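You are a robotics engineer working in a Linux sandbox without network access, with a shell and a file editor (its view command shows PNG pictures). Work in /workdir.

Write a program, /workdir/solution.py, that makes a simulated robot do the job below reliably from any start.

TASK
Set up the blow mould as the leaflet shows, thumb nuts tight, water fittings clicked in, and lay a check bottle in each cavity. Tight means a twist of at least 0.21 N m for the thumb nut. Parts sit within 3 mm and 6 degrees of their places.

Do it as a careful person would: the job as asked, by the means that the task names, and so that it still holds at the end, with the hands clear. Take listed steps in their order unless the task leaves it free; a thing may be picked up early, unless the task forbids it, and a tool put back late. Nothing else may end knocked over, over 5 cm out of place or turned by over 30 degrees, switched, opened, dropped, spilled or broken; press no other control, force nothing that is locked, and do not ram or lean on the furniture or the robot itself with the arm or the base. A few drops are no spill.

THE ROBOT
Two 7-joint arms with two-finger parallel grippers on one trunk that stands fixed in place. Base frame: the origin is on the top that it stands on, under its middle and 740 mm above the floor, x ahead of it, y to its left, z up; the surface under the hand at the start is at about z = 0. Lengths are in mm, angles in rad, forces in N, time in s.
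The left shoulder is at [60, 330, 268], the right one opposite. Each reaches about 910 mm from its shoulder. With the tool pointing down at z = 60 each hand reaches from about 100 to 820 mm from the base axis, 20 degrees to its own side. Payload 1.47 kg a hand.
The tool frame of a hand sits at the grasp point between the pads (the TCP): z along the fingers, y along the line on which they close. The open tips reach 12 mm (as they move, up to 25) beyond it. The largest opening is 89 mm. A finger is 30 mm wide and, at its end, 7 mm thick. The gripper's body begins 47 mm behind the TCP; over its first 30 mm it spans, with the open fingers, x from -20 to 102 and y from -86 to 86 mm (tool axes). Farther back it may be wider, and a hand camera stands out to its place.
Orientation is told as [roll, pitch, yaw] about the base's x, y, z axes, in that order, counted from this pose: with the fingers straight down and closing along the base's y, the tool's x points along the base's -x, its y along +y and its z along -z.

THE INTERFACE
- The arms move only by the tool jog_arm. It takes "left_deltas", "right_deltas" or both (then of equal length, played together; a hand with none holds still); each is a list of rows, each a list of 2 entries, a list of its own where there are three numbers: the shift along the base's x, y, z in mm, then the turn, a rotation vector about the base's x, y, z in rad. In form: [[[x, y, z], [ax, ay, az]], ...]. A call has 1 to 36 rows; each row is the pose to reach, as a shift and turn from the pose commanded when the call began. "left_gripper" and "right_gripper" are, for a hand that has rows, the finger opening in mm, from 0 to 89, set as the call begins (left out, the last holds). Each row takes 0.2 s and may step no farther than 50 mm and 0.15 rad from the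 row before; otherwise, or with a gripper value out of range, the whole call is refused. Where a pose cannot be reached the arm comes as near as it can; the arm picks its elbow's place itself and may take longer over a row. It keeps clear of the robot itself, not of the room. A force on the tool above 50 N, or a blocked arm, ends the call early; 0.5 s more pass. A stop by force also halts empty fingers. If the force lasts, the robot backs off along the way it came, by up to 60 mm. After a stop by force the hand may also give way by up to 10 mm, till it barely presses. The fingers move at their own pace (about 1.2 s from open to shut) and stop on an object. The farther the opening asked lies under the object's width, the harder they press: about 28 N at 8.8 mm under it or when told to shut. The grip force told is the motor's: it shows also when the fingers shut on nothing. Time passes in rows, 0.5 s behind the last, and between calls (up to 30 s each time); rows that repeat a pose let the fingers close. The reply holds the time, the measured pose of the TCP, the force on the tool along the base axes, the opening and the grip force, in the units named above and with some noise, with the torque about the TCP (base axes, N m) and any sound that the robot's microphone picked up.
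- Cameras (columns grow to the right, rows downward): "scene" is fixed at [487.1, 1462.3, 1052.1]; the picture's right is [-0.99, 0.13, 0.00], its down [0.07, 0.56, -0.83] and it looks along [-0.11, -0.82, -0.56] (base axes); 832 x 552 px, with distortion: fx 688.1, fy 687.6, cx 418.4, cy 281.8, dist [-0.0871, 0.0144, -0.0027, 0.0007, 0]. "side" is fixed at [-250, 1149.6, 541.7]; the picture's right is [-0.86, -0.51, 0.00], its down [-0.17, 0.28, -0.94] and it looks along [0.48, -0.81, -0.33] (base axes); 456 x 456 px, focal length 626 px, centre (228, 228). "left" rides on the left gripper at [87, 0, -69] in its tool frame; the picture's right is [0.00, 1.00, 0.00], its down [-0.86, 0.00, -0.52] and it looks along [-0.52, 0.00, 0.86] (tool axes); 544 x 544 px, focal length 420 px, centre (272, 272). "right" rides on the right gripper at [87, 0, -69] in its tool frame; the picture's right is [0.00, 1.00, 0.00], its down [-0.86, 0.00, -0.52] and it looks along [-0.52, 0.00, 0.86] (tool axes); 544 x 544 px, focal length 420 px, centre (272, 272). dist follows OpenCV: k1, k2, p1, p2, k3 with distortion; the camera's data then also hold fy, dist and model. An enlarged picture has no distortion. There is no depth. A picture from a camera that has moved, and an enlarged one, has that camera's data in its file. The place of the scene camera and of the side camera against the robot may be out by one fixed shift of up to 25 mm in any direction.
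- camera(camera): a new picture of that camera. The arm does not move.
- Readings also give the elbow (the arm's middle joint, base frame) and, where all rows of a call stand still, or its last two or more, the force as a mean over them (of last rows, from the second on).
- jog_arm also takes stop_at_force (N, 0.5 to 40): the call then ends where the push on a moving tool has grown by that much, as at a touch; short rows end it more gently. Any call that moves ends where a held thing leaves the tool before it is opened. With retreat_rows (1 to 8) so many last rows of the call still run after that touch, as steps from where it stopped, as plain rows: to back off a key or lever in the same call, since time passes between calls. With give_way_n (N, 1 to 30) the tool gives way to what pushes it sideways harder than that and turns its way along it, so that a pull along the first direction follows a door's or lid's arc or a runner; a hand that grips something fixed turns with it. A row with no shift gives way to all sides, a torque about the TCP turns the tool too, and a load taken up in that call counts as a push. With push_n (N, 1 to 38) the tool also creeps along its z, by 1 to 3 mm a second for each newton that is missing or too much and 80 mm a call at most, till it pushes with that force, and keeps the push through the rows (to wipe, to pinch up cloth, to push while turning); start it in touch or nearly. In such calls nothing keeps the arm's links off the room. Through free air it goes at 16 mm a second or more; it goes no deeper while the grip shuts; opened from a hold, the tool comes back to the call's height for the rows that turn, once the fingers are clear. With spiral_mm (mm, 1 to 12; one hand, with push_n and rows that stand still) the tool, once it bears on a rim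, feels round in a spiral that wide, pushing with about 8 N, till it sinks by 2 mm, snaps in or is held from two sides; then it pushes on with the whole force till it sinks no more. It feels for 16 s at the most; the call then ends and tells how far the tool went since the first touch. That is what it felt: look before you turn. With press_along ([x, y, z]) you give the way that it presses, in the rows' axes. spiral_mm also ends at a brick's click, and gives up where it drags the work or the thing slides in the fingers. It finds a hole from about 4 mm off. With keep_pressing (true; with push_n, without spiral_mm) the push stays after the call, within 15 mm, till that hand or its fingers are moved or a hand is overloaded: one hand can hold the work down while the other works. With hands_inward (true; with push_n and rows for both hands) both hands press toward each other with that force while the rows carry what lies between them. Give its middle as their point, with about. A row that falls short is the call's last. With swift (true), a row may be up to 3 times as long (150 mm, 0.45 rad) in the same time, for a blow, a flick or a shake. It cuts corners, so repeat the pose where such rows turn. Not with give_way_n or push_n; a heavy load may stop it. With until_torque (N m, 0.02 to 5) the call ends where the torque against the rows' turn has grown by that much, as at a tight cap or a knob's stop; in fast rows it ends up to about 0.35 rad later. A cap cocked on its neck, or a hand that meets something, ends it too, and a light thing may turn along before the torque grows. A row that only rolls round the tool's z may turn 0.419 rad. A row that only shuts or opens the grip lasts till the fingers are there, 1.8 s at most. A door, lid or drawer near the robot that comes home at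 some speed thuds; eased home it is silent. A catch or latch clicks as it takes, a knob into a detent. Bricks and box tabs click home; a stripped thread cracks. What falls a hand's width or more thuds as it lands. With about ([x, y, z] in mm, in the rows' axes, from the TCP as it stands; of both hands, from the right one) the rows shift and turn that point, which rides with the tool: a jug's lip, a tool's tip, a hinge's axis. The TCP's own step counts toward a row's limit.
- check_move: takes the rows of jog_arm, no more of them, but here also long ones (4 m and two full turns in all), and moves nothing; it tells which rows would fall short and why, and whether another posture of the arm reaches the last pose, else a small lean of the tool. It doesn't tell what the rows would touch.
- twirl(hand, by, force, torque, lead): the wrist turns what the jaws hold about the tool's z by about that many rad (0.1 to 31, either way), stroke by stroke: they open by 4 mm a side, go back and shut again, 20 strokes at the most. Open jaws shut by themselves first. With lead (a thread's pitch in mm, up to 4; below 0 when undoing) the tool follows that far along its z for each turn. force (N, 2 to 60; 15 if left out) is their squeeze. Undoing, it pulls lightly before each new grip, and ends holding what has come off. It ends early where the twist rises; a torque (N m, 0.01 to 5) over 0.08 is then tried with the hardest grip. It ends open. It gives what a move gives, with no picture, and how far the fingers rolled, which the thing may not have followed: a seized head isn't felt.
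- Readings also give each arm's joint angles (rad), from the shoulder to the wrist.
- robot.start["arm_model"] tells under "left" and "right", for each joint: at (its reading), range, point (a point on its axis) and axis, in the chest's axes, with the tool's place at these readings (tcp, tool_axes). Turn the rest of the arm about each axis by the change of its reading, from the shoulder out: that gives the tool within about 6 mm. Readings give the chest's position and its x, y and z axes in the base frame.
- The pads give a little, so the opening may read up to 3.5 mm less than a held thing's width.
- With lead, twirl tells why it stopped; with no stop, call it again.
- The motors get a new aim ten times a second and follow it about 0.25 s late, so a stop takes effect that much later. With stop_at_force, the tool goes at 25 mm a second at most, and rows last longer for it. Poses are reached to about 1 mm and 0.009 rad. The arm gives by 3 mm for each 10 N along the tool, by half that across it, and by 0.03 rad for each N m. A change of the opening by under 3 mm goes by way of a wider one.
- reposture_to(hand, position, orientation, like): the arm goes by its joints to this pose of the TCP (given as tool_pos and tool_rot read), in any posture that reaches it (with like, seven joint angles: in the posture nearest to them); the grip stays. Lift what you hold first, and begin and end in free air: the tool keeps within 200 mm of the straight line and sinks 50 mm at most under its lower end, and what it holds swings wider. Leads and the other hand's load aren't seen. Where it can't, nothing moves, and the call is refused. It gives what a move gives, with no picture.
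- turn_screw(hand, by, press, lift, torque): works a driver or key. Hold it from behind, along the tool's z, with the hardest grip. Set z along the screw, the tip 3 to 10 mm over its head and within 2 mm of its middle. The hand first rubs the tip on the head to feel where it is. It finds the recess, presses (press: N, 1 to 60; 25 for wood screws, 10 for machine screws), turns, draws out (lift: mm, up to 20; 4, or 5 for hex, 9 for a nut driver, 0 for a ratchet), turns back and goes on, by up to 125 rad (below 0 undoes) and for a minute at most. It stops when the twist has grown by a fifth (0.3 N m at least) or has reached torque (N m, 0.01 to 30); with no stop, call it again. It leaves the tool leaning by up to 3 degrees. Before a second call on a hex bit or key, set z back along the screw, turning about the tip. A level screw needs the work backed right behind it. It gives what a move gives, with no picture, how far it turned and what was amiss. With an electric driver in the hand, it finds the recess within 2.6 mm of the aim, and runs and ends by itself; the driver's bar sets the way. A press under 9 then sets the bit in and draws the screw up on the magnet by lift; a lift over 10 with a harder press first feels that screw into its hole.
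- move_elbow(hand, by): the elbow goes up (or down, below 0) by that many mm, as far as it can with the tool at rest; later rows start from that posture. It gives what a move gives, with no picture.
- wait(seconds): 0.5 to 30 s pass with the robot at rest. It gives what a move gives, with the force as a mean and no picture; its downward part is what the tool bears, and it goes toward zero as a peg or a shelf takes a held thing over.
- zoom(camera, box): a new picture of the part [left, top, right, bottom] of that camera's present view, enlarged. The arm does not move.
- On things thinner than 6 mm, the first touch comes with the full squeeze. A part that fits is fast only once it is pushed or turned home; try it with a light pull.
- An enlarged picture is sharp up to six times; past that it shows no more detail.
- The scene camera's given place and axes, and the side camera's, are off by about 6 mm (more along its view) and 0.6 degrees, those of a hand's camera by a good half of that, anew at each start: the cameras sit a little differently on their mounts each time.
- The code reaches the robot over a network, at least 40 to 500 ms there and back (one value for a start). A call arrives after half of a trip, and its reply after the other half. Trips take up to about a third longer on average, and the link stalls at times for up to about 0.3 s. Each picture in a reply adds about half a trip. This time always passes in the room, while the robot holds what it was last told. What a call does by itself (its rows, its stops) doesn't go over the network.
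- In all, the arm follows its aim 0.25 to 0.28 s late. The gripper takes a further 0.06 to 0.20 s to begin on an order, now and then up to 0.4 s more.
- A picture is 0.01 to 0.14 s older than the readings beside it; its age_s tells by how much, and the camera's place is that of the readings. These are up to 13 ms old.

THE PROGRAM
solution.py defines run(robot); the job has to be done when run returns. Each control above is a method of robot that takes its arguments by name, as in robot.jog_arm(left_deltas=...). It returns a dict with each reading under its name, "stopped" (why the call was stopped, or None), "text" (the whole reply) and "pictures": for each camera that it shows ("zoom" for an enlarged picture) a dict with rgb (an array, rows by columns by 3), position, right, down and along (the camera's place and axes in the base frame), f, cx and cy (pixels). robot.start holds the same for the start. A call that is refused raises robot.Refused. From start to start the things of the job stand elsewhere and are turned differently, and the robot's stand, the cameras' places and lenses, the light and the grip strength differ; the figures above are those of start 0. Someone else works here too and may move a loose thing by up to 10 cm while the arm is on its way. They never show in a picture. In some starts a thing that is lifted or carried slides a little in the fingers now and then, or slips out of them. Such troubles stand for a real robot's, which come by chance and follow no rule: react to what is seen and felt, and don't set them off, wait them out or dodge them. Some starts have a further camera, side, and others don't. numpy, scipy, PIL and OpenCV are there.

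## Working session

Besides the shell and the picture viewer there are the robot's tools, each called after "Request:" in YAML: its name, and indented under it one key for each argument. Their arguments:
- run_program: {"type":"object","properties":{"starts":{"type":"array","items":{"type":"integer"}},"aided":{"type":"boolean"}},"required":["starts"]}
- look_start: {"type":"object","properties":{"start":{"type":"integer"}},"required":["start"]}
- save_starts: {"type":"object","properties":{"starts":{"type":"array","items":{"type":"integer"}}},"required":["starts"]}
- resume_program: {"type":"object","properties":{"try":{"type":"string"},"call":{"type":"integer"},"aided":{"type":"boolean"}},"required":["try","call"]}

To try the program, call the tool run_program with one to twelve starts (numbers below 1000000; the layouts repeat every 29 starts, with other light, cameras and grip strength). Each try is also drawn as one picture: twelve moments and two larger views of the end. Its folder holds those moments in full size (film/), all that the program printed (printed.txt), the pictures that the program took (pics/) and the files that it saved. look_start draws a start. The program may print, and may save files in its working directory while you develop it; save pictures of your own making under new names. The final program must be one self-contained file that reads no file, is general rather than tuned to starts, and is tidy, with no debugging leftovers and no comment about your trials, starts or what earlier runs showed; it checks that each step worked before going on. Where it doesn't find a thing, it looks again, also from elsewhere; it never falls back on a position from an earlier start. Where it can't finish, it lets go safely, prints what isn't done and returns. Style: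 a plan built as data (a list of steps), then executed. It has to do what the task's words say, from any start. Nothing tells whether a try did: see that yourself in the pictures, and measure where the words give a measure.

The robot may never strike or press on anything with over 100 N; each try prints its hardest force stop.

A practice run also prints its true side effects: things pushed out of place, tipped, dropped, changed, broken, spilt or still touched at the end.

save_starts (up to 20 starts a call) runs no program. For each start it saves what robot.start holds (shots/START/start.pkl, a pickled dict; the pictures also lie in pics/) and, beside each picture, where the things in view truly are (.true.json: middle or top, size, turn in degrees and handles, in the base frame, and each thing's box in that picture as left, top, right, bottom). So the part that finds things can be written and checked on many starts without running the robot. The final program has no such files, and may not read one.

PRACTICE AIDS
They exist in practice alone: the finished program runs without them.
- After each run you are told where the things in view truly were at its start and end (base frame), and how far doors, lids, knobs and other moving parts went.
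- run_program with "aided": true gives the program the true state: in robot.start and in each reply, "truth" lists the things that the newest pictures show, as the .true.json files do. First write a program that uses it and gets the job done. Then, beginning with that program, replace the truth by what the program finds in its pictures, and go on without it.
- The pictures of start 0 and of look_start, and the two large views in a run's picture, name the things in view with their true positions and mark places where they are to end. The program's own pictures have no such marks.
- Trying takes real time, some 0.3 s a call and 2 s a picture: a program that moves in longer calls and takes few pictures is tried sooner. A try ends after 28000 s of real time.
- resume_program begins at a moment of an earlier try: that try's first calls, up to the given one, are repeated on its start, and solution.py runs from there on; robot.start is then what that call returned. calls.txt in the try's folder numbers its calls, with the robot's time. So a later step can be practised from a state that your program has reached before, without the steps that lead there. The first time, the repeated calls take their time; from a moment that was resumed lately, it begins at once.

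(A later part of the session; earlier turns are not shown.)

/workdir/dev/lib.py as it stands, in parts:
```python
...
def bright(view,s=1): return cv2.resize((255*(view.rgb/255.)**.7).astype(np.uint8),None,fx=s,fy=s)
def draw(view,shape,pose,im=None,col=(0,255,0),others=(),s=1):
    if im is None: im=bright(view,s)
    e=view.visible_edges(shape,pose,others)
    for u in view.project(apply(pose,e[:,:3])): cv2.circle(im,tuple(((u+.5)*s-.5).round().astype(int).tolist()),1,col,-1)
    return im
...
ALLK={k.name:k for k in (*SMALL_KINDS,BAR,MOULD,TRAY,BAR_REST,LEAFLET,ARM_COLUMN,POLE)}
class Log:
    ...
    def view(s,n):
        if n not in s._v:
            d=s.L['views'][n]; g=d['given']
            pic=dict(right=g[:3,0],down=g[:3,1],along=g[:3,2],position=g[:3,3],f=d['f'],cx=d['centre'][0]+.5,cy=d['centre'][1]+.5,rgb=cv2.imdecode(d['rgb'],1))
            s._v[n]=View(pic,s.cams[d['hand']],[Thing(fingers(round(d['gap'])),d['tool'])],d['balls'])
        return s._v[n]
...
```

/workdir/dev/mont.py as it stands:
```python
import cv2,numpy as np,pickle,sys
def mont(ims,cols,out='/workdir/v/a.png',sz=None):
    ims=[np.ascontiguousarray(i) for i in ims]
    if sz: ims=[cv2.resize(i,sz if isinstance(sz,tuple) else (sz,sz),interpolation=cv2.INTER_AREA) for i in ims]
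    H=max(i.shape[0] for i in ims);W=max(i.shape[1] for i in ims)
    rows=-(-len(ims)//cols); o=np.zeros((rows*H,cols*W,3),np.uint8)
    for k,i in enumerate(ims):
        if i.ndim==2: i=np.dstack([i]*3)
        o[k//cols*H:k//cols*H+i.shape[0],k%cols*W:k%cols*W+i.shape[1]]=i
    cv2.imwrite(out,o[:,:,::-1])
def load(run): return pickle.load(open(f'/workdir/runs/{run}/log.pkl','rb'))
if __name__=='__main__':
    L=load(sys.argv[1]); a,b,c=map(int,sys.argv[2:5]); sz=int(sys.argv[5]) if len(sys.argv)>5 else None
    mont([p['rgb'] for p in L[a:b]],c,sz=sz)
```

```bash
cd /workdir; sed -n '/STEP base insert on the blue/,/STEP base insert on the red/p' runs/023_start20/verbose.txt | cut -c1-330; sed -n '/STEP thumb nut on the far/,/STEP red water/p' runs/023_start20/verbose.txt | cut -c1-400 | grep -v repos
```

```text
== STEP base insert on the blue side call 114 real 234
 move base insert [ 149. -191.   19.] left c1.6(1.0 0.2 0.2) tilt 0->0 open 14 tip [ 8.  0. 21.] end [256. -82.  25.] 1s
   #115 repos r    -> [ 466.7 -616.3  372.2] F [-0.6 -0.3  0.3] gap 88.8 
   #116 repos r    -> [ 118.5 -831.3  409.4] F [-0.3 -0.1 -0.1] gap 88.8 
   #117 repos l    -> [599.2 318.6 367.1] F [0.3 0.1 0.1] gap 88.8 
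   #118 repos l    -> [ 153.6 -198.7  117.2] F [0.1 0.9 0.1] gap 88.8 
   #119 jog_a l [0 0 0] 1 {'left_gripper': 69.9} -> [ 152.6 -199.1  117.3] F [ 0.  -0.4 -0.5] gap 70.0 left_mean force: [-0.18, -0.08, -0.14] | right_mean force: [-0.06, 0.03, -0.34] | left joints allow a turn about the tool's z of: [0.524, -2.967]
  sight v45 base insert shift [ 0.82 -0.28  0.  ] turn 0.001 merit 0.79
   #122 jog_a l [  0.8  -0.3 -59. ] 12 {'stop_at_force': 4.0} -> [ 153.8 -199.1   58.1] F [ 1.2 -1.  -0.5] gap 70.0 left joints allow a turn about the tool's z of: [0.524, -3.142]
   #123 jog_a l [-0.2  0.2  0.3] 1  -> [ 152.8 -198.4   57.9] F [ 0.9 -0.1  0.3] gap 70.0 left joints allow a turn about the tool's z of: [0.524, -3.142]
   #124 jog_a l [ -0.  -0. -16.] 7 {'stop_at_force': 4.0} -> [ 153.1 -198.6   43. ] F [ 0.2  0.2 -0.5] gap 70.0 left joints allow a turn about the tool's z of: [0.524, -3.142]
   #125 jog_a l [0 0 0] 1 {'left_gripper': 0.0} -> [ 152.8 -198.7   42.9] F [ 1.1 -1.2 -0.6] gap 56.1 left_mean force: [0.09, -0.29, 0.33] | right_mean force: [-0.02, -0.01, 0.05] | left joints allow a turn about the tool's z of: [0.524, -3.142]
   #126 jog_a l [ 0.   0.  74.9] 8  -> [ 152.1 -199.1  117.5] F [-0.3  0.7 -5. ] gap 56.1 left joints allow a turn about the tool's z of: [0.524, -2.967]
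   #127 repos l    -> [264.6 -81.3 117. ] F [ 0.8  0.2 -3.6] gap 56.1 
  grasp v46 slide [-0.16  0.43  0.41] turn [0.24 6.91 0.42] agree [0.81 0.81]
  mould v47 vs own [ 0.24 -0.29  0.  ] vs mean [ 0.41 -0.54  0.  ] yaw 0.1 agree 0.85
   #130 jog_a l [  4.3  -0.1 -31.4] 8 {'stop_at_force': 4} -> [267.9 -81.6  86.1] F [-0.7  0.  -5.5] gap 56.1 left joints allow a turn about the tool's z of: [4.887, -2.094]
   #131 jog_a l [ 0.3 -0.3  0.1] 1  -> [268.7 -82.3  85.8] F [ 0.   0.1 -4.1] gap 56.1 left joints allow a turn about the tool's z of: [4.887, -2.094]
   #132 jog_a l [  0.    0.  -16.1] 11 {'stop_at_force': 4} -> [267.9 -82.2  70.4] F [-0.7 -0.3 -4.3] gap 56.1 left joints allow a turn about the tool's z of: [4.887, -2.094]
   #133 jog_a l [-5.5  0.   0. ] 6 {'stop_at_force': 7} -> [263.4 -82.3  70.4] F [ 1.2  0.  -3.2] gap 56.1 left joints allow a turn about the tool's z of: [4.887, -2.094]
   #134 jog_a l [ 0.  0. -3.] 3 {'stop_at_force': 5} -> [263.6 -82.3  67.6] F [ 1.9  1.7 -3. ] gap 56.1 left joints allow a turn about the tool's z of: [4.887, -2.094]
   #135 jog_a l [0 0 0] 1 {'left_gripper': 65.9} -> [262.9 -83.3  67.7] F [-0.2 -0.2  0.1] gap 65.7 left_mean force: [0.42, 0.8, -0.83] | right_mean force: [-0.09, 0.09, 0.02] | left joints allow a turn about the tool's z of: [4.887, -2.094]
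   #136 jog_a l [-0.   0.  27.3] 3  -> [262.8 -81.5  95.2] F [-0.5 -0.2  0.6] gap 65.7 left joints allow a turn about the tool's z of: [4.189, -1.92]
  sight v48 base insert shift [ 0.35 -0.45  0.  ] turn 0.004 merit 0.75
== STEP base insert on the red side call 137 real 278
== STEP thumb nut on the far stud call 278 real 555
 move thumb nut [ 452. -320.    8.] right c2.1(1.8 0.1 0.1) tilt 1->0 open 14 tip [0. 0. 5.] end [ 373. -150.   48.] 1s
   #280 jog_a r [0 0 0] 1 {'right_gripper': 41.4} -> [ 451.5 -320.1  104.6] F [ 0.   0.  -0.8] gap 41.0 left_mean force: [0.05, -0.17, 0.05] | right_mean force: [-0.21, 0.12, 0.31] | right joints allow a turn about the tool's z of: [2.967, -2.967]
  sight v77 thumb nut shift [ 0.64 -0.02  0.  ] turn 0.000 merit 0.88
   #283 jog_a r [  0.6  -0.  -58.7] 12 {'stop_at_force': 4.0} -> [ 451.4 -320.2   45.4] F [ 0.2 -0.2 -0.1] gap 41.0 right joints allow a turn about the tool's z of: [2.967, -3.142]
   #284 jog_a r [ 0.4 -0.1  0.5] 1  -> [ 451.9 -319.5   46.4] F [0.2 0.2 0.1] gap 41.0 right joints allow a turn about the tool's z of: [2.967, -3.142]
   #285 jog_a r [ -0.  -0. -16.] 7 {'stop_at_force': 4.0} -> [ 452.3 -320.9   32. ] F [ 0.   0.4 -0.5] gap 41.0 right joints allow a turn about the tool's z of: [3.142, -3.142]
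   #286 jog_a r [0 0 0] 1 {'right_gripper': 0.0} -> [ 452.3 -320.9   32. ] F [ 0.2  0.6 -0.4] gap 26.1 left_mean force: [-0.19, 0.14, 0.1] | right_mean force: [-0.12, 0.12, 0.26] | right joints allow a turn about the tool's z of: [3.142, -3.142]
   #287 jog_a r [ 0.   0.  75.8] 8  -> [ 452.6 -320.2  106. ] F [-0.7  0.3 -0.8] gap 26.1 right joints allow a turn about the tool's z of: [2.967, -2.967]
  grasp v78 slide [0.23 0.07 0.4 ] turn [ 0.14 13.02 -0.  ] agree [0.74 0.65]
  mould v79 vs own [0.34 0.28 0.  ] vs mean [0.14 0.48 0.  ] yaw 1.3 agree 0.82
   #291 jog_a r [  0.1   0.9 -11.7] 3 {'stop_at_force': 4} -> [ 373.8 -149.    92.6] F [-0.5 -0.1 -1.2] gap 26.1 right joints allow a turn about the tool's z of: [4.189, -2.094]
   #292 jog_a r [-0.2 -0.   0.3] 1  -> [ 373.6 -149.1   92.5] F [ 0.7 -0.5 -0.2] gap 26.1 right joints allow a turn about the tool's z of: [4.189, -2.094]
   #293 jog_a r [ 0.   0.  -4.6] 4 {'stop_at_force': 4} -> [ 373.4 -148.9   88.7] F [-0.1  0.9  0. ] gap 26.1 right joints allow a turn about the tool's z of: [4.189, -2.094]
   #294 twirl r   {'by': 20, 'lead': 1.25, 'torque': 0.32} -> [ 373.3 -149.5   83.4] F [ 0.8  0.3 -0.4] gap 39.3 left_mean force: [0.1, 0.05, 0.03] | right_mean force: [-0.13, -0.15, 0.12] | fingers rolled: 19.548 | strokes: 7
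   #295 twirl r   {'by': 20, 'lead': 1.25, 'torque': 0.32} -> [ 373.3 -149.9   79.5] F [ 0.4  0.1 -0.4] gap 39.3 left_mean force: [0.25, 0.35, 0.09] | right_mean force: [0.17, -0.23, -0.01] | fingers rolled: 15.708 | strokes: 6
   #296 twirl r   {'by': 20, 'lead': 1.25, 'torque': 0.32} -> [ 373.2 -149.9   78.5] F [0.2 0.  0. ] gap 39.3 left_mean force: [-0.11, 0.03, 0.29] | right_mean force: [0.02, -0.33, -0.01] | fingers rolled: 5.655 | strokes: 4 | stopped: the twist at the wrist rose to the torque asked for
   #297 jog_a r [0 0 0] 1 {'right_gripper': 37.4} -> [ 373.2 -149.9   78.5] F [ 0.1 -0.1  0.5] gap 37.2 left_mean force: [0.03, 0.16, -0.09] | right_mean force: [0.05, -0.06, -0.11] | right joints allow a turn about the tool's z of: [1.745, -4.363]
   #298 jog_a r [ 0.2  0.2 21.1] 3  -> [ 373.5 -149.4   99.5] F [-0.7  0.1  0. ] gap 37.2 right joints allow a turn about the tool's z of: [1.745, -4.363]
  sight v80 thumb nut shift [0.31 0.25 0.  ] turn 0.000 merit 0.85
== STEP thumb nut on the near stud call 299 real 762
 move thumb nut [ 218. -540.   26.] right c2.8(1.8 0.5 0.5) tilt 0->0 open 14 tip [0. 0. 5.] end [ 237. -150.   48.] 0s
   #302 jog_a r [0 0 0] 1 {'right_gripper': 41.4} -> [ 217.4 -539.5  104.8] F [-0.1  0.5 -0.2] gap 41.1 left_mean force: [-0.05, -0.04, -0.07] | right_mean force: [-0.23, -0.18, 0.02] | right joints allow a turn about the tool's z of: [3.491, -4.189]
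  sight v81 thumb nut shift [ 0.42 -0.31 -0.  ] turn 0.000 merit 0.84
   #305 jog_a r [  0.4  -0.3 -40.4] 9 {'stop_at_force': 4.0} -> [ 218.3 -540.3   64.9] F [ 0.2 -0.1  0.1] gap 41.1 right joints allow a turn about the tool's z of: [3.316, -4.189]
   #306 jog_a r [ 0.1  0.2 -0.3] 1  -> [ 218.9 -539.5   63.9] F [ 0.4  0.2 -0.4] gap 41.1 right joints allow a turn about the tool's z of: [3.316, -4.189]
   #307 jog_a r [  0.   0. -16.] 7 {'stop_at_force': 4.0} -> [ 218.7 -539.    47.9] F [ 0.   0.3 -0.8] gap 41.1 right joints allow a turn about the tool's z of: [3.142, -4.189]
   #308 jog_a r [0 0 0] 1 {'right_gripper': 0.0} -> [ 218.7 -539.    47.9] F [-0.9 -1.   0.8] gap 28.1 left_mean force: [-0.02, -0.15, 0.19] | right_mean force: [0.08, -0.22, 0.12] | right joints allow a turn about the tool's z of: [3.142, -4.189]
   #309 jog_a r [-0.   0.  56.2] 6  -> [ 218.9 -539.7  104.9] F [ 0.1 -0.2 -0.2] gap 28.1 right joints allow a turn about the tool's z of: [3.491, -4.189]
  grasp v82 slide [ 0.38 -0.3   0.49] turn [-0.09 -1.54 -0.  ] agree [0.68 0.69]
  mould v83 vs own [0.2  0.36 0.  ] vs mean [0.   0.62 0.  ] yaw -1.0 agree 0.82
   #316 jog_a r [ -1.3   0.3 -13.8] 4 {'stop_at_force': 4} -> [ 235.7 -150.2   90.8] F [-0.6  0.5  0.1] gap 28.1 right joints allow a turn about the tool's z of: [2.967, -4.712]
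   #317 jog_a r [0.1 0.4 0.1] 1  -> [ 236.4 -149.5   90.8] F [-0.6 -0.5 -0.2] gap 28.1 right joints allow a turn about the tool's z of: [2.967, -4.712]
   #318 jog_a r [ 0.  0. -5.] 4 {'stop_at_force': 4} -> [ 235.8 -150.    85.4] F [ 1.8 -3.7 -1.3] gap 27.7 right joints allow a turn about the tool's z of: [2.967, -4.712] | stopped in row 4 (right hand): the force on the tool changed by as much as was asked; the commanded pose now lies on the row's line, as far along as the tool got
   #319 twirl r   {'by': 20, 'lead': 1.25, 'torque': 0.32} -> [ 236.9 -149.9   82.6] F [ 0.7 -0.6  0. ] gap 41.7 left_mean force: [-0.08, -0.16, -0.12] | right_mean force: [-0.14, -0.1, 0.14] | fingers rolled: 18.326 | strokes: 7
   #320 twirl r   {'by': 20, 'lead': 1.25, 'torque': 0.32} -> [ 236.9 -150.4   78.9] F [-0.1  0.   0.2] gap 41.7 left_mean force: [0.02, -0.16, 0.17] | right_mean force: [-0.16, 0.32, -0.02] | fingers rolled: 15.708 | strokes: 6
   #321 twirl r   {'by': 20, 'lead': 1.25, 'torque': 0.32} -> [ 236.9 -150.1   77.8] F [ 0.1 -0.4  0.2] gap 42.0 left_mean force: [0.18, -0.03, -0.03] | right_mean force: [0.13, 0.1, 0.04] | fingers rolled: 4.66 | strokes: 4 | stopped: the twist at the wrist rose to the torque asked for
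   #322 jog_a r [0 0 0] 1 {'right_gripper': 37.4} -> [ 236.9 -150.2   77.8] F [-0.3  0.3  0.4] gap 37.2 left_mean force: [-0.14, 0.08, 0.09] | right_mean force: [-0.12, 0.19, -0.11] | right joints allow a turn about the tool's z of: [2.793, -4.712]
   #323 jog_a r [-0.  -0.2 21.6] 3  -> [ 237.8 -150.7   99.1] F [ 0.5 -0.5 -1. ] gap 37.2 right joints allow a turn about the tool's z of: [2.967, -4.712]
  sight v84 thumb nut shift [ 0.28  0.19 -0.  ] turn 0.000 merit 0.87
== STEP blue water fitting on the blue side call 324 real 966
 move blue water fitting [ 171. -318.   19.] left c2.6(1.3 0.5 0.5) tilt 16->15 open 14 tip [ 2.  0. 21.] end [225. -22.  29.] 2s
   #330 jog_a l [0 0 0] 1 {'left_gripper': 31.0} -> [ 174.4 -316.2  120.8] F [-0.1 -0.3  0.2] gap 31.0 left_mean force: [0.06, 0.06, -0.09] | right_mean force: [-0.2, -0.13, -0.02] | left joints allow a turn about the tool's z of: [1.571, -0.698]
  sight v85 blue water fitting shift [ 1.1  -0.84  0.  ] turn 0.000 merit 0.88
   #333 jog_a l [  1.1  -0.8 -58.5] 12 {'stop_at_force': 4.0} -> [ 176.3 -316.9   61.6] F [-0.5  0.   0.2] gap 31.0 left joints allow a turn about the tool's z of: [1.222, -0.349]
   #334 jog_a l [-0.3  0.2  0.1] 1  -> [ 175.3 -317.3   61.3] F [0.6 1.  0.2] gap 31.0 left joints allow a turn about the tool's z of: [1.222, -0.349]
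   #335 jog_a l [ -0.   0. -16.] 7 {'stop_at_force': 4.0} -> [ 175.4 -316.9   45.1] F [-0.9 -1.2  0.1] gap 31.0 left joints allow a turn about the tool's z of: [1.396, -0.524]
   #336 jog_a l [0 0 0] 1 {'left_gripper': 0.0} -> [ 175.5 -316.8   44.8] F [ 0.3 -0.3 -0.2] gap 17.0 left_mean force: [-0.19, 0.18, 0.04] | right_mean force: [0.09, -0.15, -0.33] | left joints allow a turn about the tool's z of: [1.396, -0.524]
   #337 jog_a l [ 0.  -0.  73.5] 8  -> [ 176.4 -316.8  119.9] F [-0.1  0.  -1.1] gap 17.0 left joints allow a turn about the tool's z of: [2.793, -1.571]
  grasp v86 slide [-0.13 -0.23  0.27] turn [-0.32 19.91  0.09] agree [0.82 0.84]
  mould v87 vs own [0.17 0.07 0.  ] vs mean [ 0.32 -0.19  0.  ] yaw 0.1 agree 0.93
   #341 jog_a l [  0.1  -0.5 -32.8] 9 {'stop_at_force': 4} -> [224.4 -26.3  87.6] F [ 0.3 -0.2  0.4] gap 17.0 left joints allow a turn about the tool's z of: [2.793, -3.316]
   #342 jog_a l [ 0.6 -0.3 -0.1] 1  -> [225.3 -27.1  87.5] F [-0.2  0.5  0.3] gap 17.0 left joints allow a turn about the tool's z of: [2.793, -3.316]
   #343 jog_a l [ 0.   0.  -8.8] 6 {'stop_at_force': 4} -> [225.2 -26.6  81.4] F [ 0.   1.  -1.2] gap 17.0 left joints allow a turn about the tool's z of: [2.793, -3.316] | stopped in row 6 (left hand): the force on the tool changed by as much as was asked; the commanded pose now lies on the row's line, as far along as the tool got
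   #344 jog_a l [0 0 0] 2 {'push_n': 9, 'spiral_mm': 3.5, 'press_along': [0, 0, -1]} -> [225.4 -27.   74.8] F [ 0.3 -0.5  0.4] gap 17.0 left_mean force: [-1.36, 0.83, 7.13] | right_mean force: [0.0, 0.05, 0.06] | left joints allow a turn about the tool's z of: [2.793, -3.316] | the left tool went since the first touch: [0.2, 0.1, -4.2] | heard: snap | stopped in row 2 (left hand): it sank and bear
   #345 jog_a l [0 0 0] 6 {'push_n': 30, 'press_along': [0, 0, -1]} -> [225.2 -27.9  72.5] F [-3.6 11.9 29.9] gap 17.0 left_mean force: [-4.21, 9.48, 24.44] | right_mean force: [-0.05, 0.12, -0.1] | left joints allow a turn about the tool's z of: [2.793, -3.491]
   #346 jog_a l [0 0 0] 1 {'left_gripper': 27.0} -> [225.1 -27.8  72.5] F [ 0.4  0.2 -0.7] gap 26.4 left_mean force: [-0.11, -0.14, 0.18] | right_mean force: [0.03, 0.28, -0.01] | left joints allow a turn about the tool's z of: [2.793, -3.316]
   #347 jog_a l [ 0.1  0.  30.8] 4  -> [225.5 -26.1  91.9] F [0.6 0.1 0.3] gap 27.0 left joints allow a turn about the tool's z of: [2.793, -3.316]
  sight v88 blue water fitting shift [ 0.09 -0.32  0.  ] turn 0.000 merit 0.89
== STEP red water fitting on the red side call 348 real 1016
```

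```bash
cd /workdir; for s in 20 17 6; do echo == $s; grep -E "STEP|sight|grasp|mould|spiral" runs/023_start$s/verbose.txt | sed 's/  */ /g' | awk '/STEP/{printf "\n%s %s:",$3,$4;next} /sight/{sub(/.*shift/,"S");printf " %s",$0;next} /grasp/{sub(/.*slide/,"G");sub(/agree/,"");printf " %s",$0;next} /mould/{sub(/.*vs own/,"M");sub(/vs mean.*yaw/,"");sub(/agree/,"");printf " %s",$0;next} {printf " SPIRAL"}' | sed 's/turn//g; s/merit//g; s/  */ /g'; done
```

```text
== 20

base insert: S [ 0.82 -0.28 0. ] 0.001 0.79 G [-0.16 0.43 0.41] [0.24 6.91 0.42] [0.81 0.81] M [ 0.24 -0.29 0. ] 0.1 0.85 S [ 0.35 -0.45 0. ] 0.004 0.75
base insert: S [ 0.47 -0.82 0. ] 0.001 0.81 G [-0.52 0.32 0.13] [ 0.53 -7.08 0.37] [0.81 0.79] M [ 0.06 -0.41 0. ] 0.3 0.84 S [0.24 0.07 0. ] 0.002 0.72
neck insert: S [ 0.95 -0.9 0. ] 0.003 0.79 G [-0.55 0.02 0.56] [-0.58 6.34 0.47] [0.71 0.73] M [0. 0.02 0. ] -0.2 0.84 S [ 0.12 -0.28 0. ] 0.006 0.76
neck insert: S [ 0.28 -0.42 0. ] 0.000 0.80 G [-0.98 0.33 0.82] [-0.25 11.39 0.95] [0.71 0.71] M [0.01 0.19 0. ] -0.8 0.78 S [0.17 0.08 0. ] 0.002 0.74
body insert: S [-0.14 0.16 0. ] 0.002 0.84 G [ 0.15 0.35 -0.35] [-0.35 0.25 0.37] [0.72 0.72] M [-0.03 0.25 0. ] -1.6 0.81 S [ 0.94 -0.02 0. ] 0.000 0.84
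body insert: S [-0. 0.21 0. ] 0.000 0.89 G [0.21 0.56 0.39] [ 0.96 0.82 -0.65] [0.82 0.82] M [0.09 0.31 0. ] 1.1 0.84 S [0.77 0.12 0. ] 0.001 0.84
clamp bar: S [0.73 0.88 0. ] 0.000 0.92 G [-0.16 0.33 0.04] [ 0.05 0.18 -0.11] [0.84 0.72] M [ 0.18 -0.16 0. ] -0.4 0.84 S [ 0.67 -0.9 0. ] 0.000 0.88
clamp bar: S [0.22 0.71 0. ] 0.000 0.92 G [-0.49 0.68 0.21] [0.15 0.17 1.32] [0.87 0.88] M [0.64 0.05 0. ] -0.5 0.84 S [0.8 1.44 0. ] 0.003 0.91
thumb nut: S [ 0.64 -0.02 0. ] 0.000 0.88 G [0.23 0.07 0.4 ] [ 0.14 13.02 -0. ] [0.74 0.65] M [0.34 0.28 0. ] 1.3 0.82 S [0.31 0.25 0. ] 0.000 0.85
thumb nut: S [ 0.42 -0.31 -0. ] 0.000 0.84 G [ 0.38 -0.3 0.49] [-0.09 -1.54 -0. ] [0.68 0.69] M [0.2 0.36 0. ] -1.0 0.82 S [ 0.28 0.19 -0. ] 0.000 0.87
blue water: S [ 1.1 -0.84 0. ] 0.000 0.88 G [-0.13 -0.23 0.27] [-0.32 19.91 0.09] [0.82 0.84] M [0.17 0.07 0. ] 0.1 0.93 SPIRAL S [ 0.09 -0.32 0. ] 0.000 0.89
red water: S [ 0.27 -0.19 0. ] 0.000 0.87 G [ 0.48 -0.15 0.35] [-0.23 19.81 0.07] [0.86 0.85] M [ 0.4 -0.02 0. ] 0.5 0.87 SPIRAL S [0.62 0.02 0. ] 0.000 0.88
guide bush: S [0.31 0.02 0. ] 0.000 0.87 G [-0.29 -0.2 0.17] [-0.43 5.75 0. ] [0.82 0.8 ] M [-0.02 0.1 0. ] 0.9 0.78 S [0.47 0.89 0. ] 0.000 0.91
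guide bush: S [0.59 0.04 0. ] 0.000 0.87 G [-0.11 -0.08 0.41] [-0.37 -6.44 0. ] [0.87 0.75] M [0.42 0.6 0. ] 2.2 0.75 S [0.46 0.18 0. ] 0.000 0.91
guide pin: S [-0.11 -0.21 0. ] 0.000 0.78 G [-0.15 -0.13 0.11] [ -0.27 -10.42 -0. ] [0.77 0.76] M [0.1 0.13 0. ] 0.9 0.78 S [-0.31 0.29 0. ] 0.000 0.81
guide pin: S [ 0.46 -0.91 0. ] 0.000 0.79 S [ 0.64 -0.08 0. ] 0.000 0.75 G [-1.41 0.25 2.7 ] [ 0.95 22.62 -0.27] [0.71 0.78] M [ 0.2 -0.21 0. ] 2.4 0.85 SPIRAL S [ 0.81 -0.19 0. ] 0.000 0.79
check bottle: S [0.13 0.14 0. ] 0.002 0.85 G [ 0.49 -0.35 0.05] [ 0. -12.76 -0.51] [0.75 0.71] M [0.18 0.06 0. ] -2.5 0.69 S [ 0.93 -0.23 0. ] 0.004 0.80
check bottle: S [0.82 0.1 0. ] 0.004 0.84 G [ 0.33 -0.13 -0.14] [-0. 14.14 -0.4 ] [0.67 0.66] M [0.39 0.18 0. ] 0.2 0.71 S [ 1.09 -0.03 0. ] 0.004 0.80== 17

base insert: S [ 0.13 -0.35 0. ] 0.001 0.78 G [-1.78 0.04 -0. ] [-0.69 6.68 0.73] [0.82 0.83] M [-0.4 0.02 0. ] 2.0 0.87 S [0.03 0.2 0. ] 0.001 0.72
base insert: S [-0.32 -0.21 0. ] 0.001 0.83 G [ 0.72 -0.39 0.25] [-0.15 1.54 0.2 ] [0.83 0.87] M [ 0.15 -0.74 0. ] 1.6 0.85 S [-0.06 -1.12 0. ] 0.002 0.84
neck insert: S [-0.29 0.02 0. ] 0.000 0.87 G [-1.21 0.05 0.69] [-0.11 -1.1 -0.32] [0.83 0.79] M [-0.46 0.1 0. ] 2.3 0.86 S [-0.71 -0.01 0. ] 0.001 0.83
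neck insert: S [0.03 0.03 0. ] 0.001 0.85 G [-0.57 0.17 -0.15] [ 0.11 -0.22 -0.68] [0.76 0.76] M [-0.29 -0.16 0. ] -0.1 0.84 S [-0.71 -0.15 0. ] 0.003 0.80
body insert: S [-0.42 -0.34 0. ] 0.005 0.89 G [-0.49 -0.14 -0.3 ] [0.49 3.35 0.36] [0.85 0.85] M [-0.21 0.03 0. ] 2.6 0.85 SPIRAL S [-0.23 0.01 0. ] 0.015 0.82
body insert: S [-0.07 -0.34 0. ] 0.002 0.88 G [-1.1 0.09 -0.06] [ 0.01 1.42 -0.26] [0.87 0.87] M [-0.46 0.02 0. ] -1.7 0.85 SPIRAL S [-0.8 -0.2 0. ] 0.006 0.85
clamp bar: S [ 0.36 -0.24 0. ] 0.001 0.90 G [-0.57 -0.61 0.17] [-0.26 1.08 -1. ] [0.82 0.82] M [-0.43 -0.77 0. ] -1.5 0.83 S [-1.18 0.04 0. ] 0.001 0.83
clamp bar: S [ 0.88 -0.53 0. ] 0.000 0.90 G [-0.16 -0.75 0.65] [-0.26 4.71 1.66] [0.83 0.84] M [-0.43 -0.68 0. ] 0.6 0.85 S [0.36 0.7 0. ] 0.002 0.89
thumb nut: S [ 0.33 -1.14 0. ] 0.000 0.85 G [-0.61 -0.1 -0.42] [ -0.1 -21.34 -0. ] [0.82 0.77] M [ 0.2 -0.65 0. ] -0.7 0.86 S [-0.36 -0.35 0. ] 0.000 0.78
thumb nut: S [ 0.21 -0.06 -0. ] 0.015 0.88 G [0.15 0.04 0.28] [ 0.02 12.09 0.02] [0.72 0.69] S [ 0.56 -0.79 0. ] 0.000 0.86 G [ 0.03 -0.25 -0.27] [-0.1 -6.09 -0. ] [0.82 0.82] M [ 0.18 -0.69 0. ] 0.1 0.85 S [-0.26 -0.66 -0. ] 0.000 0.86
blue water: S [-0.04 -0.99 0. ] 0.000 0.90 G [0.06 0.25 0.45] [ 0.11 17.7 0.02] [0.55 0.51] M [-0.23 -0.42 0. ] 0.1 0.80 S [-0.08 -0. 0. ] 0.000 0.87
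red water: S [ 0.21 -0.33 0. ] 0.000 0.88 G [-0.9 0.06 -0.63] [ 0.36 -10.16 0.01] [0.87 0.85] M [ 0.23 -0.65 0. ] -1.3 0.92 S [ 0.36 -0.71 0. ] 0.000 0.86
guide bush: S [-0.65 -0.11 0. ] 0.000 0.85 G [-0.15 -0.37 0.23] [-0.36 2.05 0. ] [0.79 0.79] M [-0.57 -0.49 0. ] 1.0 0.82 SPIRAL S [-1.29 -0.61 0. ] 0.000 0.87
guide bush: S [-0.42 -0.13 0. ] 0.000 0.82 G [-0.63 -0.14 0.41] [-0.7 3.64 0. ] [0.83 0.86] M [-0.46 -0.25 0. ] 0.6 0.81 SPIRAL S [-0.84 -0.81 0. ] 0.000 0.90
guide pin: S [-0.51 0.06 0. ] 0.000 0.80 G [-0.4 -0.16 -0.18] [ 0.99 -19.03 -0.25] [0.73 0.74] M [-0.49 -0.37 0. ] 1.0 0.83 S [-1.08 -0.4 0. ] 0.000 0.78
guide pin: S [-0.44 -0.54 0. ] 0.000 0.78 G [-0. -0.26 -0.13] [ 0.85 -4.39 0. ] [0.72 0.67] M [-0.62 -0.27 0. ] 1.8 0.79 S [-0.32 -0.57 0. ] 0.000 0.81
check bottle: S [ 0.54 -0.62 0. ] 0.006 0.85 G [-0.2 0.36 0.22] [ 0.03 -20.01 -0.94] [0.64 0.61] M [-0.17 -0.01 0. ] 0.5 0.73 S [ 0.58 -0.38 0. ] 0.001 0.77
check bottle: S [ 0.7 -0.52 0. ] 0.007 0.84 G [-1.98 0.13 2.73] [ 0.01 -57.71 -0.39] [0.6 0.69] M [-0.15 0.18 0. ] 0.6 0.71 S [ 0.06 -0.51 0. ] 0.002 0.70== 6

base insert: S [ 0.26 -0.53 0. ] 0.000 0.83 G [-4.29 0.23 2.2 ] [-0.68 42.48 1.15] [0.39 0.67] M [-0.67 0.33 0. ] 0.4 0.86 SPIRAL S [-0.16 0.79 0. ] 0.001 0.72
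base insert: S [ 0.24 -0.72 0. ] 0.003 0.86 G [-0.46 0.25 0.06] [ 0.36 27.52 0.19] [0.78 0.77] M [-0.34 0.12 0. ] -0.5 0.86 S [-0.3 0.01 0. ] 0.006 0.72
neck insert: S [-0.24 -0.36 -0. ] 0.003 0.85 G [0.24 0.5 0.15] [-0.96 5.01 0.63] [0.71 0.73] M [-0.43 0.41 0. ] 1.2 0.84 S [-0.33 0.13 0. ] 0.001 0.82
neck insert: S [-0.48 0.4 0. ] 0.000 0.84 G [-3.39 -0.57 1.13] [-1.17 4.2 -0.77] [0.37 0.61] M [0.67 0.06 0. ] 0.6 0.78 S [-0.31 -0.14 0. ] 0.001 0.79
body insert: S [ 0.2 -0.22 0. ] 0.001 0.84 G [ 0.62 -0.66 -0.53] [-0.8 5.2 -1.17] [0.79 0.79] M [-0. 0.5 0. ] -0.7 0.75 S [0.82 0.27 0. ] 0.001 0.85
body insert: S [-0.58 0.93 0. ] 0.003 0.90 G [-1.02 0.33 0.25] [-0.39 3.85 0.15] [0.86 0.86] M [ 0.09 -0.04 0. ] -1.2 0.84 SPIRAL S [-0.49 0.53 0. ] 0.002 0.86
clamp bar: S [0.12 0.12 0. ] 0.000 0.92 G [-0.73 -0.9 0.15] [-0.27 1.31 -0.11] [0.87 0.68] M [-0.1 -0.43 0. ] -1.1 0.79 S [-0.49 -0.24 0. ] 0.001 0.91
clamp bar: S [0.15 0.31 0. ] 0.001 0.93 G [-0.4 -0.75 0.62] [-0.21 -0.93 -0.19] [0.89 0.88] M [-0. -0.34 0. ] -1.4 0.83 S [-0.43 0.49 0. ] 0.002 0.90
thumb nut: S [-0.07 0.11 0. ] 0.001 0.86 G [ 0.23 -0.29 0.28] [ -0.16 -13.77 -0. ] [0.59 0.49] M [ 0.02 -0.11 -0. ] -0.1 0.81 S [-0. 0.29 -0. ] 0.000 0.71
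thumb nut: S [ 0.88 -0.57 -0. ] 0.000 0.86 G [-0.32 -0.16 -0.32] [-0.05 9.78 -0. ] [0.76 0.64] M [ 0.16 -0.42 0. ] -0.4 0.79 S [-0.54 0.42 -0. ] 0.000 0.84
blue water: S [ 0.27 -0.15 0. ] 0.000 0.89 G [-0.17 0.16 0.23] [ 0.29 11.3 0. ] [0.79 0.81] M [-0.12 0.32 0. ] 1.2 0.91 S [0.04 0.98 0. ] 0.000 0.84
red water: S [ 0.39 -0.1 0. ] 0.000 0.89 G [-2.58 -0.15 2.24] [ 0.14 44.69 -0. ] [0.78 0.83] M [-0.03 0.5 0. ] -0.6 0.88 SPIRAL S [0.17 0.84 0. ] 0.000 0.85
guide bush: S [-0.54 0.25 0. ] 0.000 0.85 G [-1.77 0.26 1.58] [ 0.49 -2.21 -0. ] [0.79 0.85] M [-0.18 0.2 -0. ] -0.0 0.81 SPIRAL S [-1.15 -0.14 0. ] 0.000 0.92
guide bush: S [-0.28 0.27 0. ] 0.000 0.75 G [-2.3 -0.12 -0.16] [ -0.11 -10.95 -0. ] [0.47 0.75] M [ 0.24 -0.13 0. ] -0.3 0.88 S [ 0.7 -0.64 0. ] 0.000 0.89
guide pin: S [-0.27 0.12 0. ] 0.000 0.77 G [-0.48 -0.04 0.16] [ 0.09 -1.35 -0. ] [0.68 0.7 ] M [ 0.21 -0.09 0. ] 1.4 0.81 S [-0.14 -0.29 0. ] 0.000 0.80
guide pin: S [ 0.62 0.03 -0. ] 0.000 0.78 G [ 6.62 0.02 -10.08] [ -0.4 -255.54 -0.06] [0.45 0.58] M [ 0.19 -0. 0. ] -0.8 0.80 S [0.06 0.37 0. ] 0.001 0.74 G [-0.39 -0.35 0.14] [-0.07 12.38 0.12] [0.7 0.63] M [ 1.33 -0.22 0. ] 0.4 0.74 SPIRAL S [1.48 0.13 0. ] 0.000 0.78
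check bottle: S [-0.34 -0.39 0. ] 0.002 0.80 G [ 0.21 0.42 -0.25] [ 0.01 -18.16 -0.5 ] [0.62 0.57] M [-0.54 -0.01 -0. ] -3.7 0.65 S [0.81 0.01 0. ] 0.000 0.74
check bottle: S [0.17 0.17 0. ] 0.022 0.80 G [0.17 0.4 0.48] [ 0. -11. -0.56] [0.58 0.56] M [-0.36 0.02 -0. ] -0.8 0.65 S [0.41 0.04 0. ] 0.003 0.75
```

```bash
cd /workdir; sed -i 's/ | left joints allow[^|]*//; s/left joints allow[^|]*//; s/right joints allow[^|]*//' runs/023*/verbose.txt; sed -n '/STEP blue water/,/STEP red water/p' runs/023_start17/verbose.txt | cut -c1-400 | grep -v repos;  sed -n '/STEP check bottle on the red/,$p' runs/023_start17/verbose.txt | cut -c1-400 ; ls runs/023_start17 runs/023_start17/film
```

```text
== STEP blue water fitting on the blue side call 349 real 1076
 move blue water fitting [472. 163.  18.] right c2.3(1.1 0.3 0.9) tilt 15->15 open 14 tip [-2.  0. 18.] end [225. 378.  29.] 6s
   #353 jog_a r [0 0 0] 1 {'right_gripper': 31.0} -> [468.1 161.  117.1] F [-0.4  0.4 -0.3] gap 30.8 left_mean force: [-0.04, 0.07, -0.01] | right_mean force: [0.0, -0.2, -0.07] | 
  sight v90 blue water fitting shift [-0.04 -0.99  0.  ] turn 0.000 merit 0.90
   #356 jog_a r [ -0.  -1. -59.] 12 {'stop_at_force': 4.0} -> [469.2 160.8  57.8] F [ 0.4 -0.2  0.1] gap 30.8 
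   #357 jog_a r [-0.7 -0.6  0.2] 1  -> [468.1 159.5  57.8] F [-0.1 -0.3 -0.6] gap 30.8 
   #358 jog_a r [  0.   0. -16.] 7 {'stop_at_force': 4.0} -> [467.1 159.1  42.9] F [ 0.2 -0.1  0.8] gap 30.8 
   #359 jog_a r [0 0 0] 1 {'right_gripper': 0.0} -> [467.1 159.1  42.8] F [ 1.  -0.6 -0.5] gap 16.9 left_mean force: [-0.18, -0.1, -0.24] | right_mean force: [0.38, 0.0, -0.22] | 
   #360 jog_a r [ 0.  -0.  75.4] 8  -> [466.4 160.  118. ] F [0.7 0.3 0.4] gap 16.9 
  grasp v91 slide [0.06 0.25 0.45] turn [ 0.11 17.7   0.02] agree [0.55 0.51]
  mould v92 vs own [-0.23 -0.42  0.  ] vs mean [ 0.01 -0.6   0.  ] yaw 0.1 agree 0.80
   #364 jog_a r [ -0.5  -1.4 -30.8] 8 {'stop_at_force': 4} -> [223.7 373.3  86.5] F [-0.5 -0.2 -1.1] gap 16.9 
   #365 jog_a r [-0.2 -0.5 -0.1] 1  -> [222.9 372.   86.6] F [-0.1 -0.6  0.6] gap 16.9 
   #366 jog_a r [ 0.  0. -9.] 6 {'stop_at_force': 4} -> [223.6 373.   79.7] F [ 0.2 -0.2  1.1] gap 16.9 | stopped in row 6 (right hand): the force on the tool changed by as much as was asked; the commanded pose now lies on the row's line, as far along as the tool got
   #367 jog_a r [0 0 0] 6 {'push_n': 30, 'press_along': [0, 0, -1]} -> [224.1 374.7  69.6] F [ -4.2 -16.7  26.5] gap 16.9 left_mean force: [-0.08, -0.07, 0.03] | right_mean force: [-2.68, -9.11, 15.76] | | heard: snap
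   #368 jog_a r [0 0 0] 1 {'right_gripper': 27.0} -> [224.  374.5  69.6] F [ 0.8 -0.1  0.7] gap 26.7 left_mean force: [0.2, -0.11, 0.05] | right_mean force: [0.2, -0.21, 0.49] | 
   #369 jog_a r [ 0.   0.  33.3] 4  -> [223.3 371.7  82.9] F [-0.2 -0.8  0.5] gap 26.7 
  sight v93 blue water fitting shift [-0.08 -0.    0.  ] turn 0.000 merit 0.87
== STEP red water fitting on the red side call 370 real 1117
== STEP check bottle on the red side call 493 real 1360
 move check bottle [ 382. -100.   42.] right c2.4(1.3 0.1 1.0) tilt 0->0 open 14 tip [-4.  0. 35.] end [268. 182.  69.] 5s
   #494 repos r    -> [304.4 317.7 120.3] F [0.8 0.  1.3] gap 56.6 
   #495 repos r    -> [404.1 126.1 164. ] F [-0.6 -0.4 -0.9] gap 56.6 
   #496 repos r    -> [ 374.8 -100.4  142.2] F [-0.3  0.7  0.5] gap 56.6 
   #497 repos r    -> [ 374.8 -100.6  117.9] F [-0.5  0.4 -0.2] gap 56.6 
   #498 jog_a r [0 0 0] 1 {'right_gripper': 60.7} -> [ 374.7 -100.7  117.8] F [ 0.1  0.2 -0.4] gap 60.9 left_mean force: [0.0, -0.13, 0.12] | right_mean force: [-0.26, 0.28, 0.04] | 
  sight v118 check bottle shift [ 0.7  -0.52  0.  ] turn 0.007 merit 0.84
   #501 jog_a r [  0.7  -0.5 -40.3] 9 {'stop_at_force': 4.0} -> [ 375.2 -100.2   77.3] F [-0.2 -0.8 -0.4] gap 60.9 
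   #502 jog_a r [ 0.4 -0.4 -0.2] 1  -> [ 375.7 -101.1   77. ] F [ 0.2  0.5 -0.5] gap 60.9 
   #503 jog_a r [  0.   0. -16.] 7 {'stop_at_force': 4.0} -> [ 376.  -101.4   60.6] F [-0.6  0.1 -0.7] gap 60.9 
   #504 jog_a r [0 0 0] 1 {'right_gripper': 0.0} -> [ 376.  -101.2   60.9] F [0.4 0.  0.4] gap 46.6 left_mean force: [0.02, 0.2, 0.0] | right_mean force: [-0.03, 0.03, 0.38] | 
   #505 jog_a r [ 0.   0.  56.4] 6  -> [ 374.9 -100.9  117.4] F [ 0.5  0.9 -0.5] gap 46.6 
   #506 repos r    -> [303.6 180.9 117.5] F [ 0.2 -0.1 -0.6] gap 46.6 
  grasp v119 slide [-1.98  0.13  2.73] turn [  0.01 -57.71  -0.39] agree [0.6  0.69]
  mould v120 vs own [-0.15  0.18  0.  ] vs mean [ 0.03 -0.03  0.  ] yaw 0.6 agree 0.71
   #509 jog_a r [ 0.9  0.1 -7.2] 2 {'stop_at_force': 4} -> [303.2 182.1 110. ] F [-0.3  0.6 -0.6] gap 46.6 
   #510 jog_a r [  0.    0.  -20.6] 14 {'stop_at_force': 4} -> [303.4 183.1  91.8] F [-0.5 -1.1  0.6] gap 46.6 | stopped in row 14 (right hand): the force on the tool changed by as much as was asked; the commanded pose now lies on the row's line, as far along as the tool got
   #511 jog_a r [0 0 0] 1 {'right_gripper': 56.7} -> [303.5 183.2  91.8] F [-0.4 -0.1 -1.2] gap 56.5 left_mean force: [0.13, 0.0, -0.02] | right_mean force: [0.23, -0.16, -0.27] | 
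   #512 jog_a r [-0.  -0.   5.7] 1  -> [303.5 183.2  98. ] F [-0.1 -1.1 -0.2] gap 56.5 
  sight v121 check bottle shift [ 0.06 -0.51  0.  ] turn 0.002 merit 0.70
runs/023_start17:
calls.txt
film
film.png
log.pkl
pics
printed.txt
snap110.pkl
snap130.pkl
snap150.pkl
snap172.pkl
snap193.pkl
snap211.pkl
snap232.pkl
snap252.pkl
snap273.pkl
snap296.pkl
snap349.pkl
snap370.pkl
snap390.pkl
snap412.pkl
snap432.pkl
snap451.pkl
snap471.pkl
snap493.pkl
solution.py
verbose.txt

runs/023_start17/film:
00_0s.png
01_42s.png
02_68s.png
03_117s.png
04_175s.png
05_224s.png
06_324s.png
07_420s.png
08_653s.png
09_945s.png
10_1048s.png
11_1216s.png
```

View /workdir/runs/023_start17/film.png

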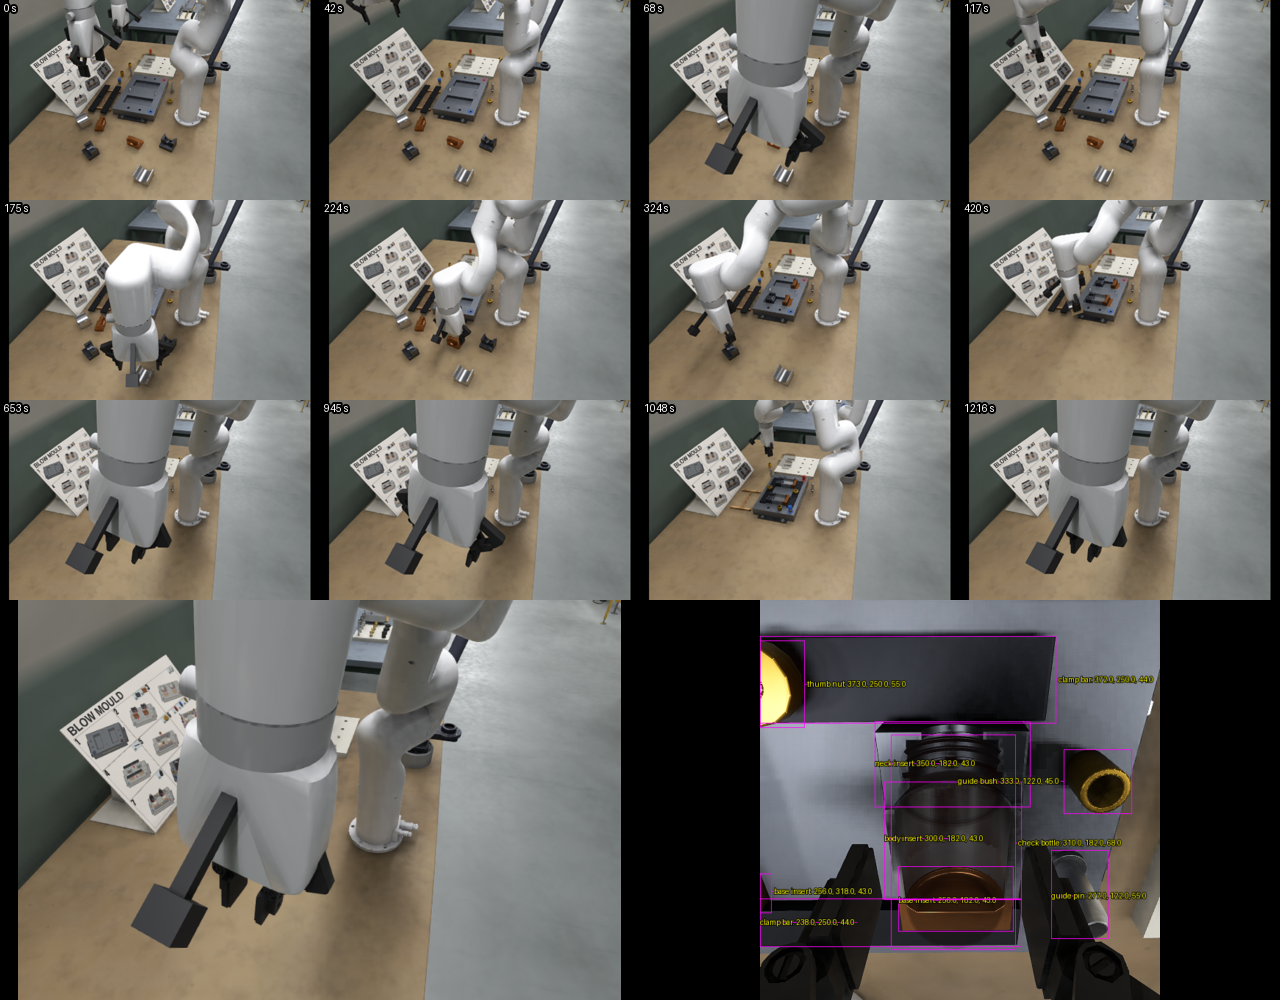

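```bash
cd /workdir; cat > dev/t_v.py <<'E'
exec(open('/workdir/dev/lib.py').read())
ims=[]
for a in sys.argv[1:]:
    run,ks=a.split(':'); g=Log(run); recs={r[0]:r for r in g.L.get('sights',[])+g.L.get('grasps',[])}
    for k in ks.split(','):
        raw=k.endswith('r'); k=int(k.rstrip('r')); v=g.view(k)
        if k in recs and not raw:
            _,n,p0,p1,room=recs[k]; room=g.room(room).things
            im=draw(v,ALLK[n].shape,p0,col=(255,0,0),others=room); ims.append(draw(v,ALLK[n].shape,p1,im,others=room))
        else: ims.append(bright(v))
mont(ims,3,sz=544)
E
python3 dev/t_v.py 023_start17:119,121,121r,91,93,101
```

```text
(no output)
```

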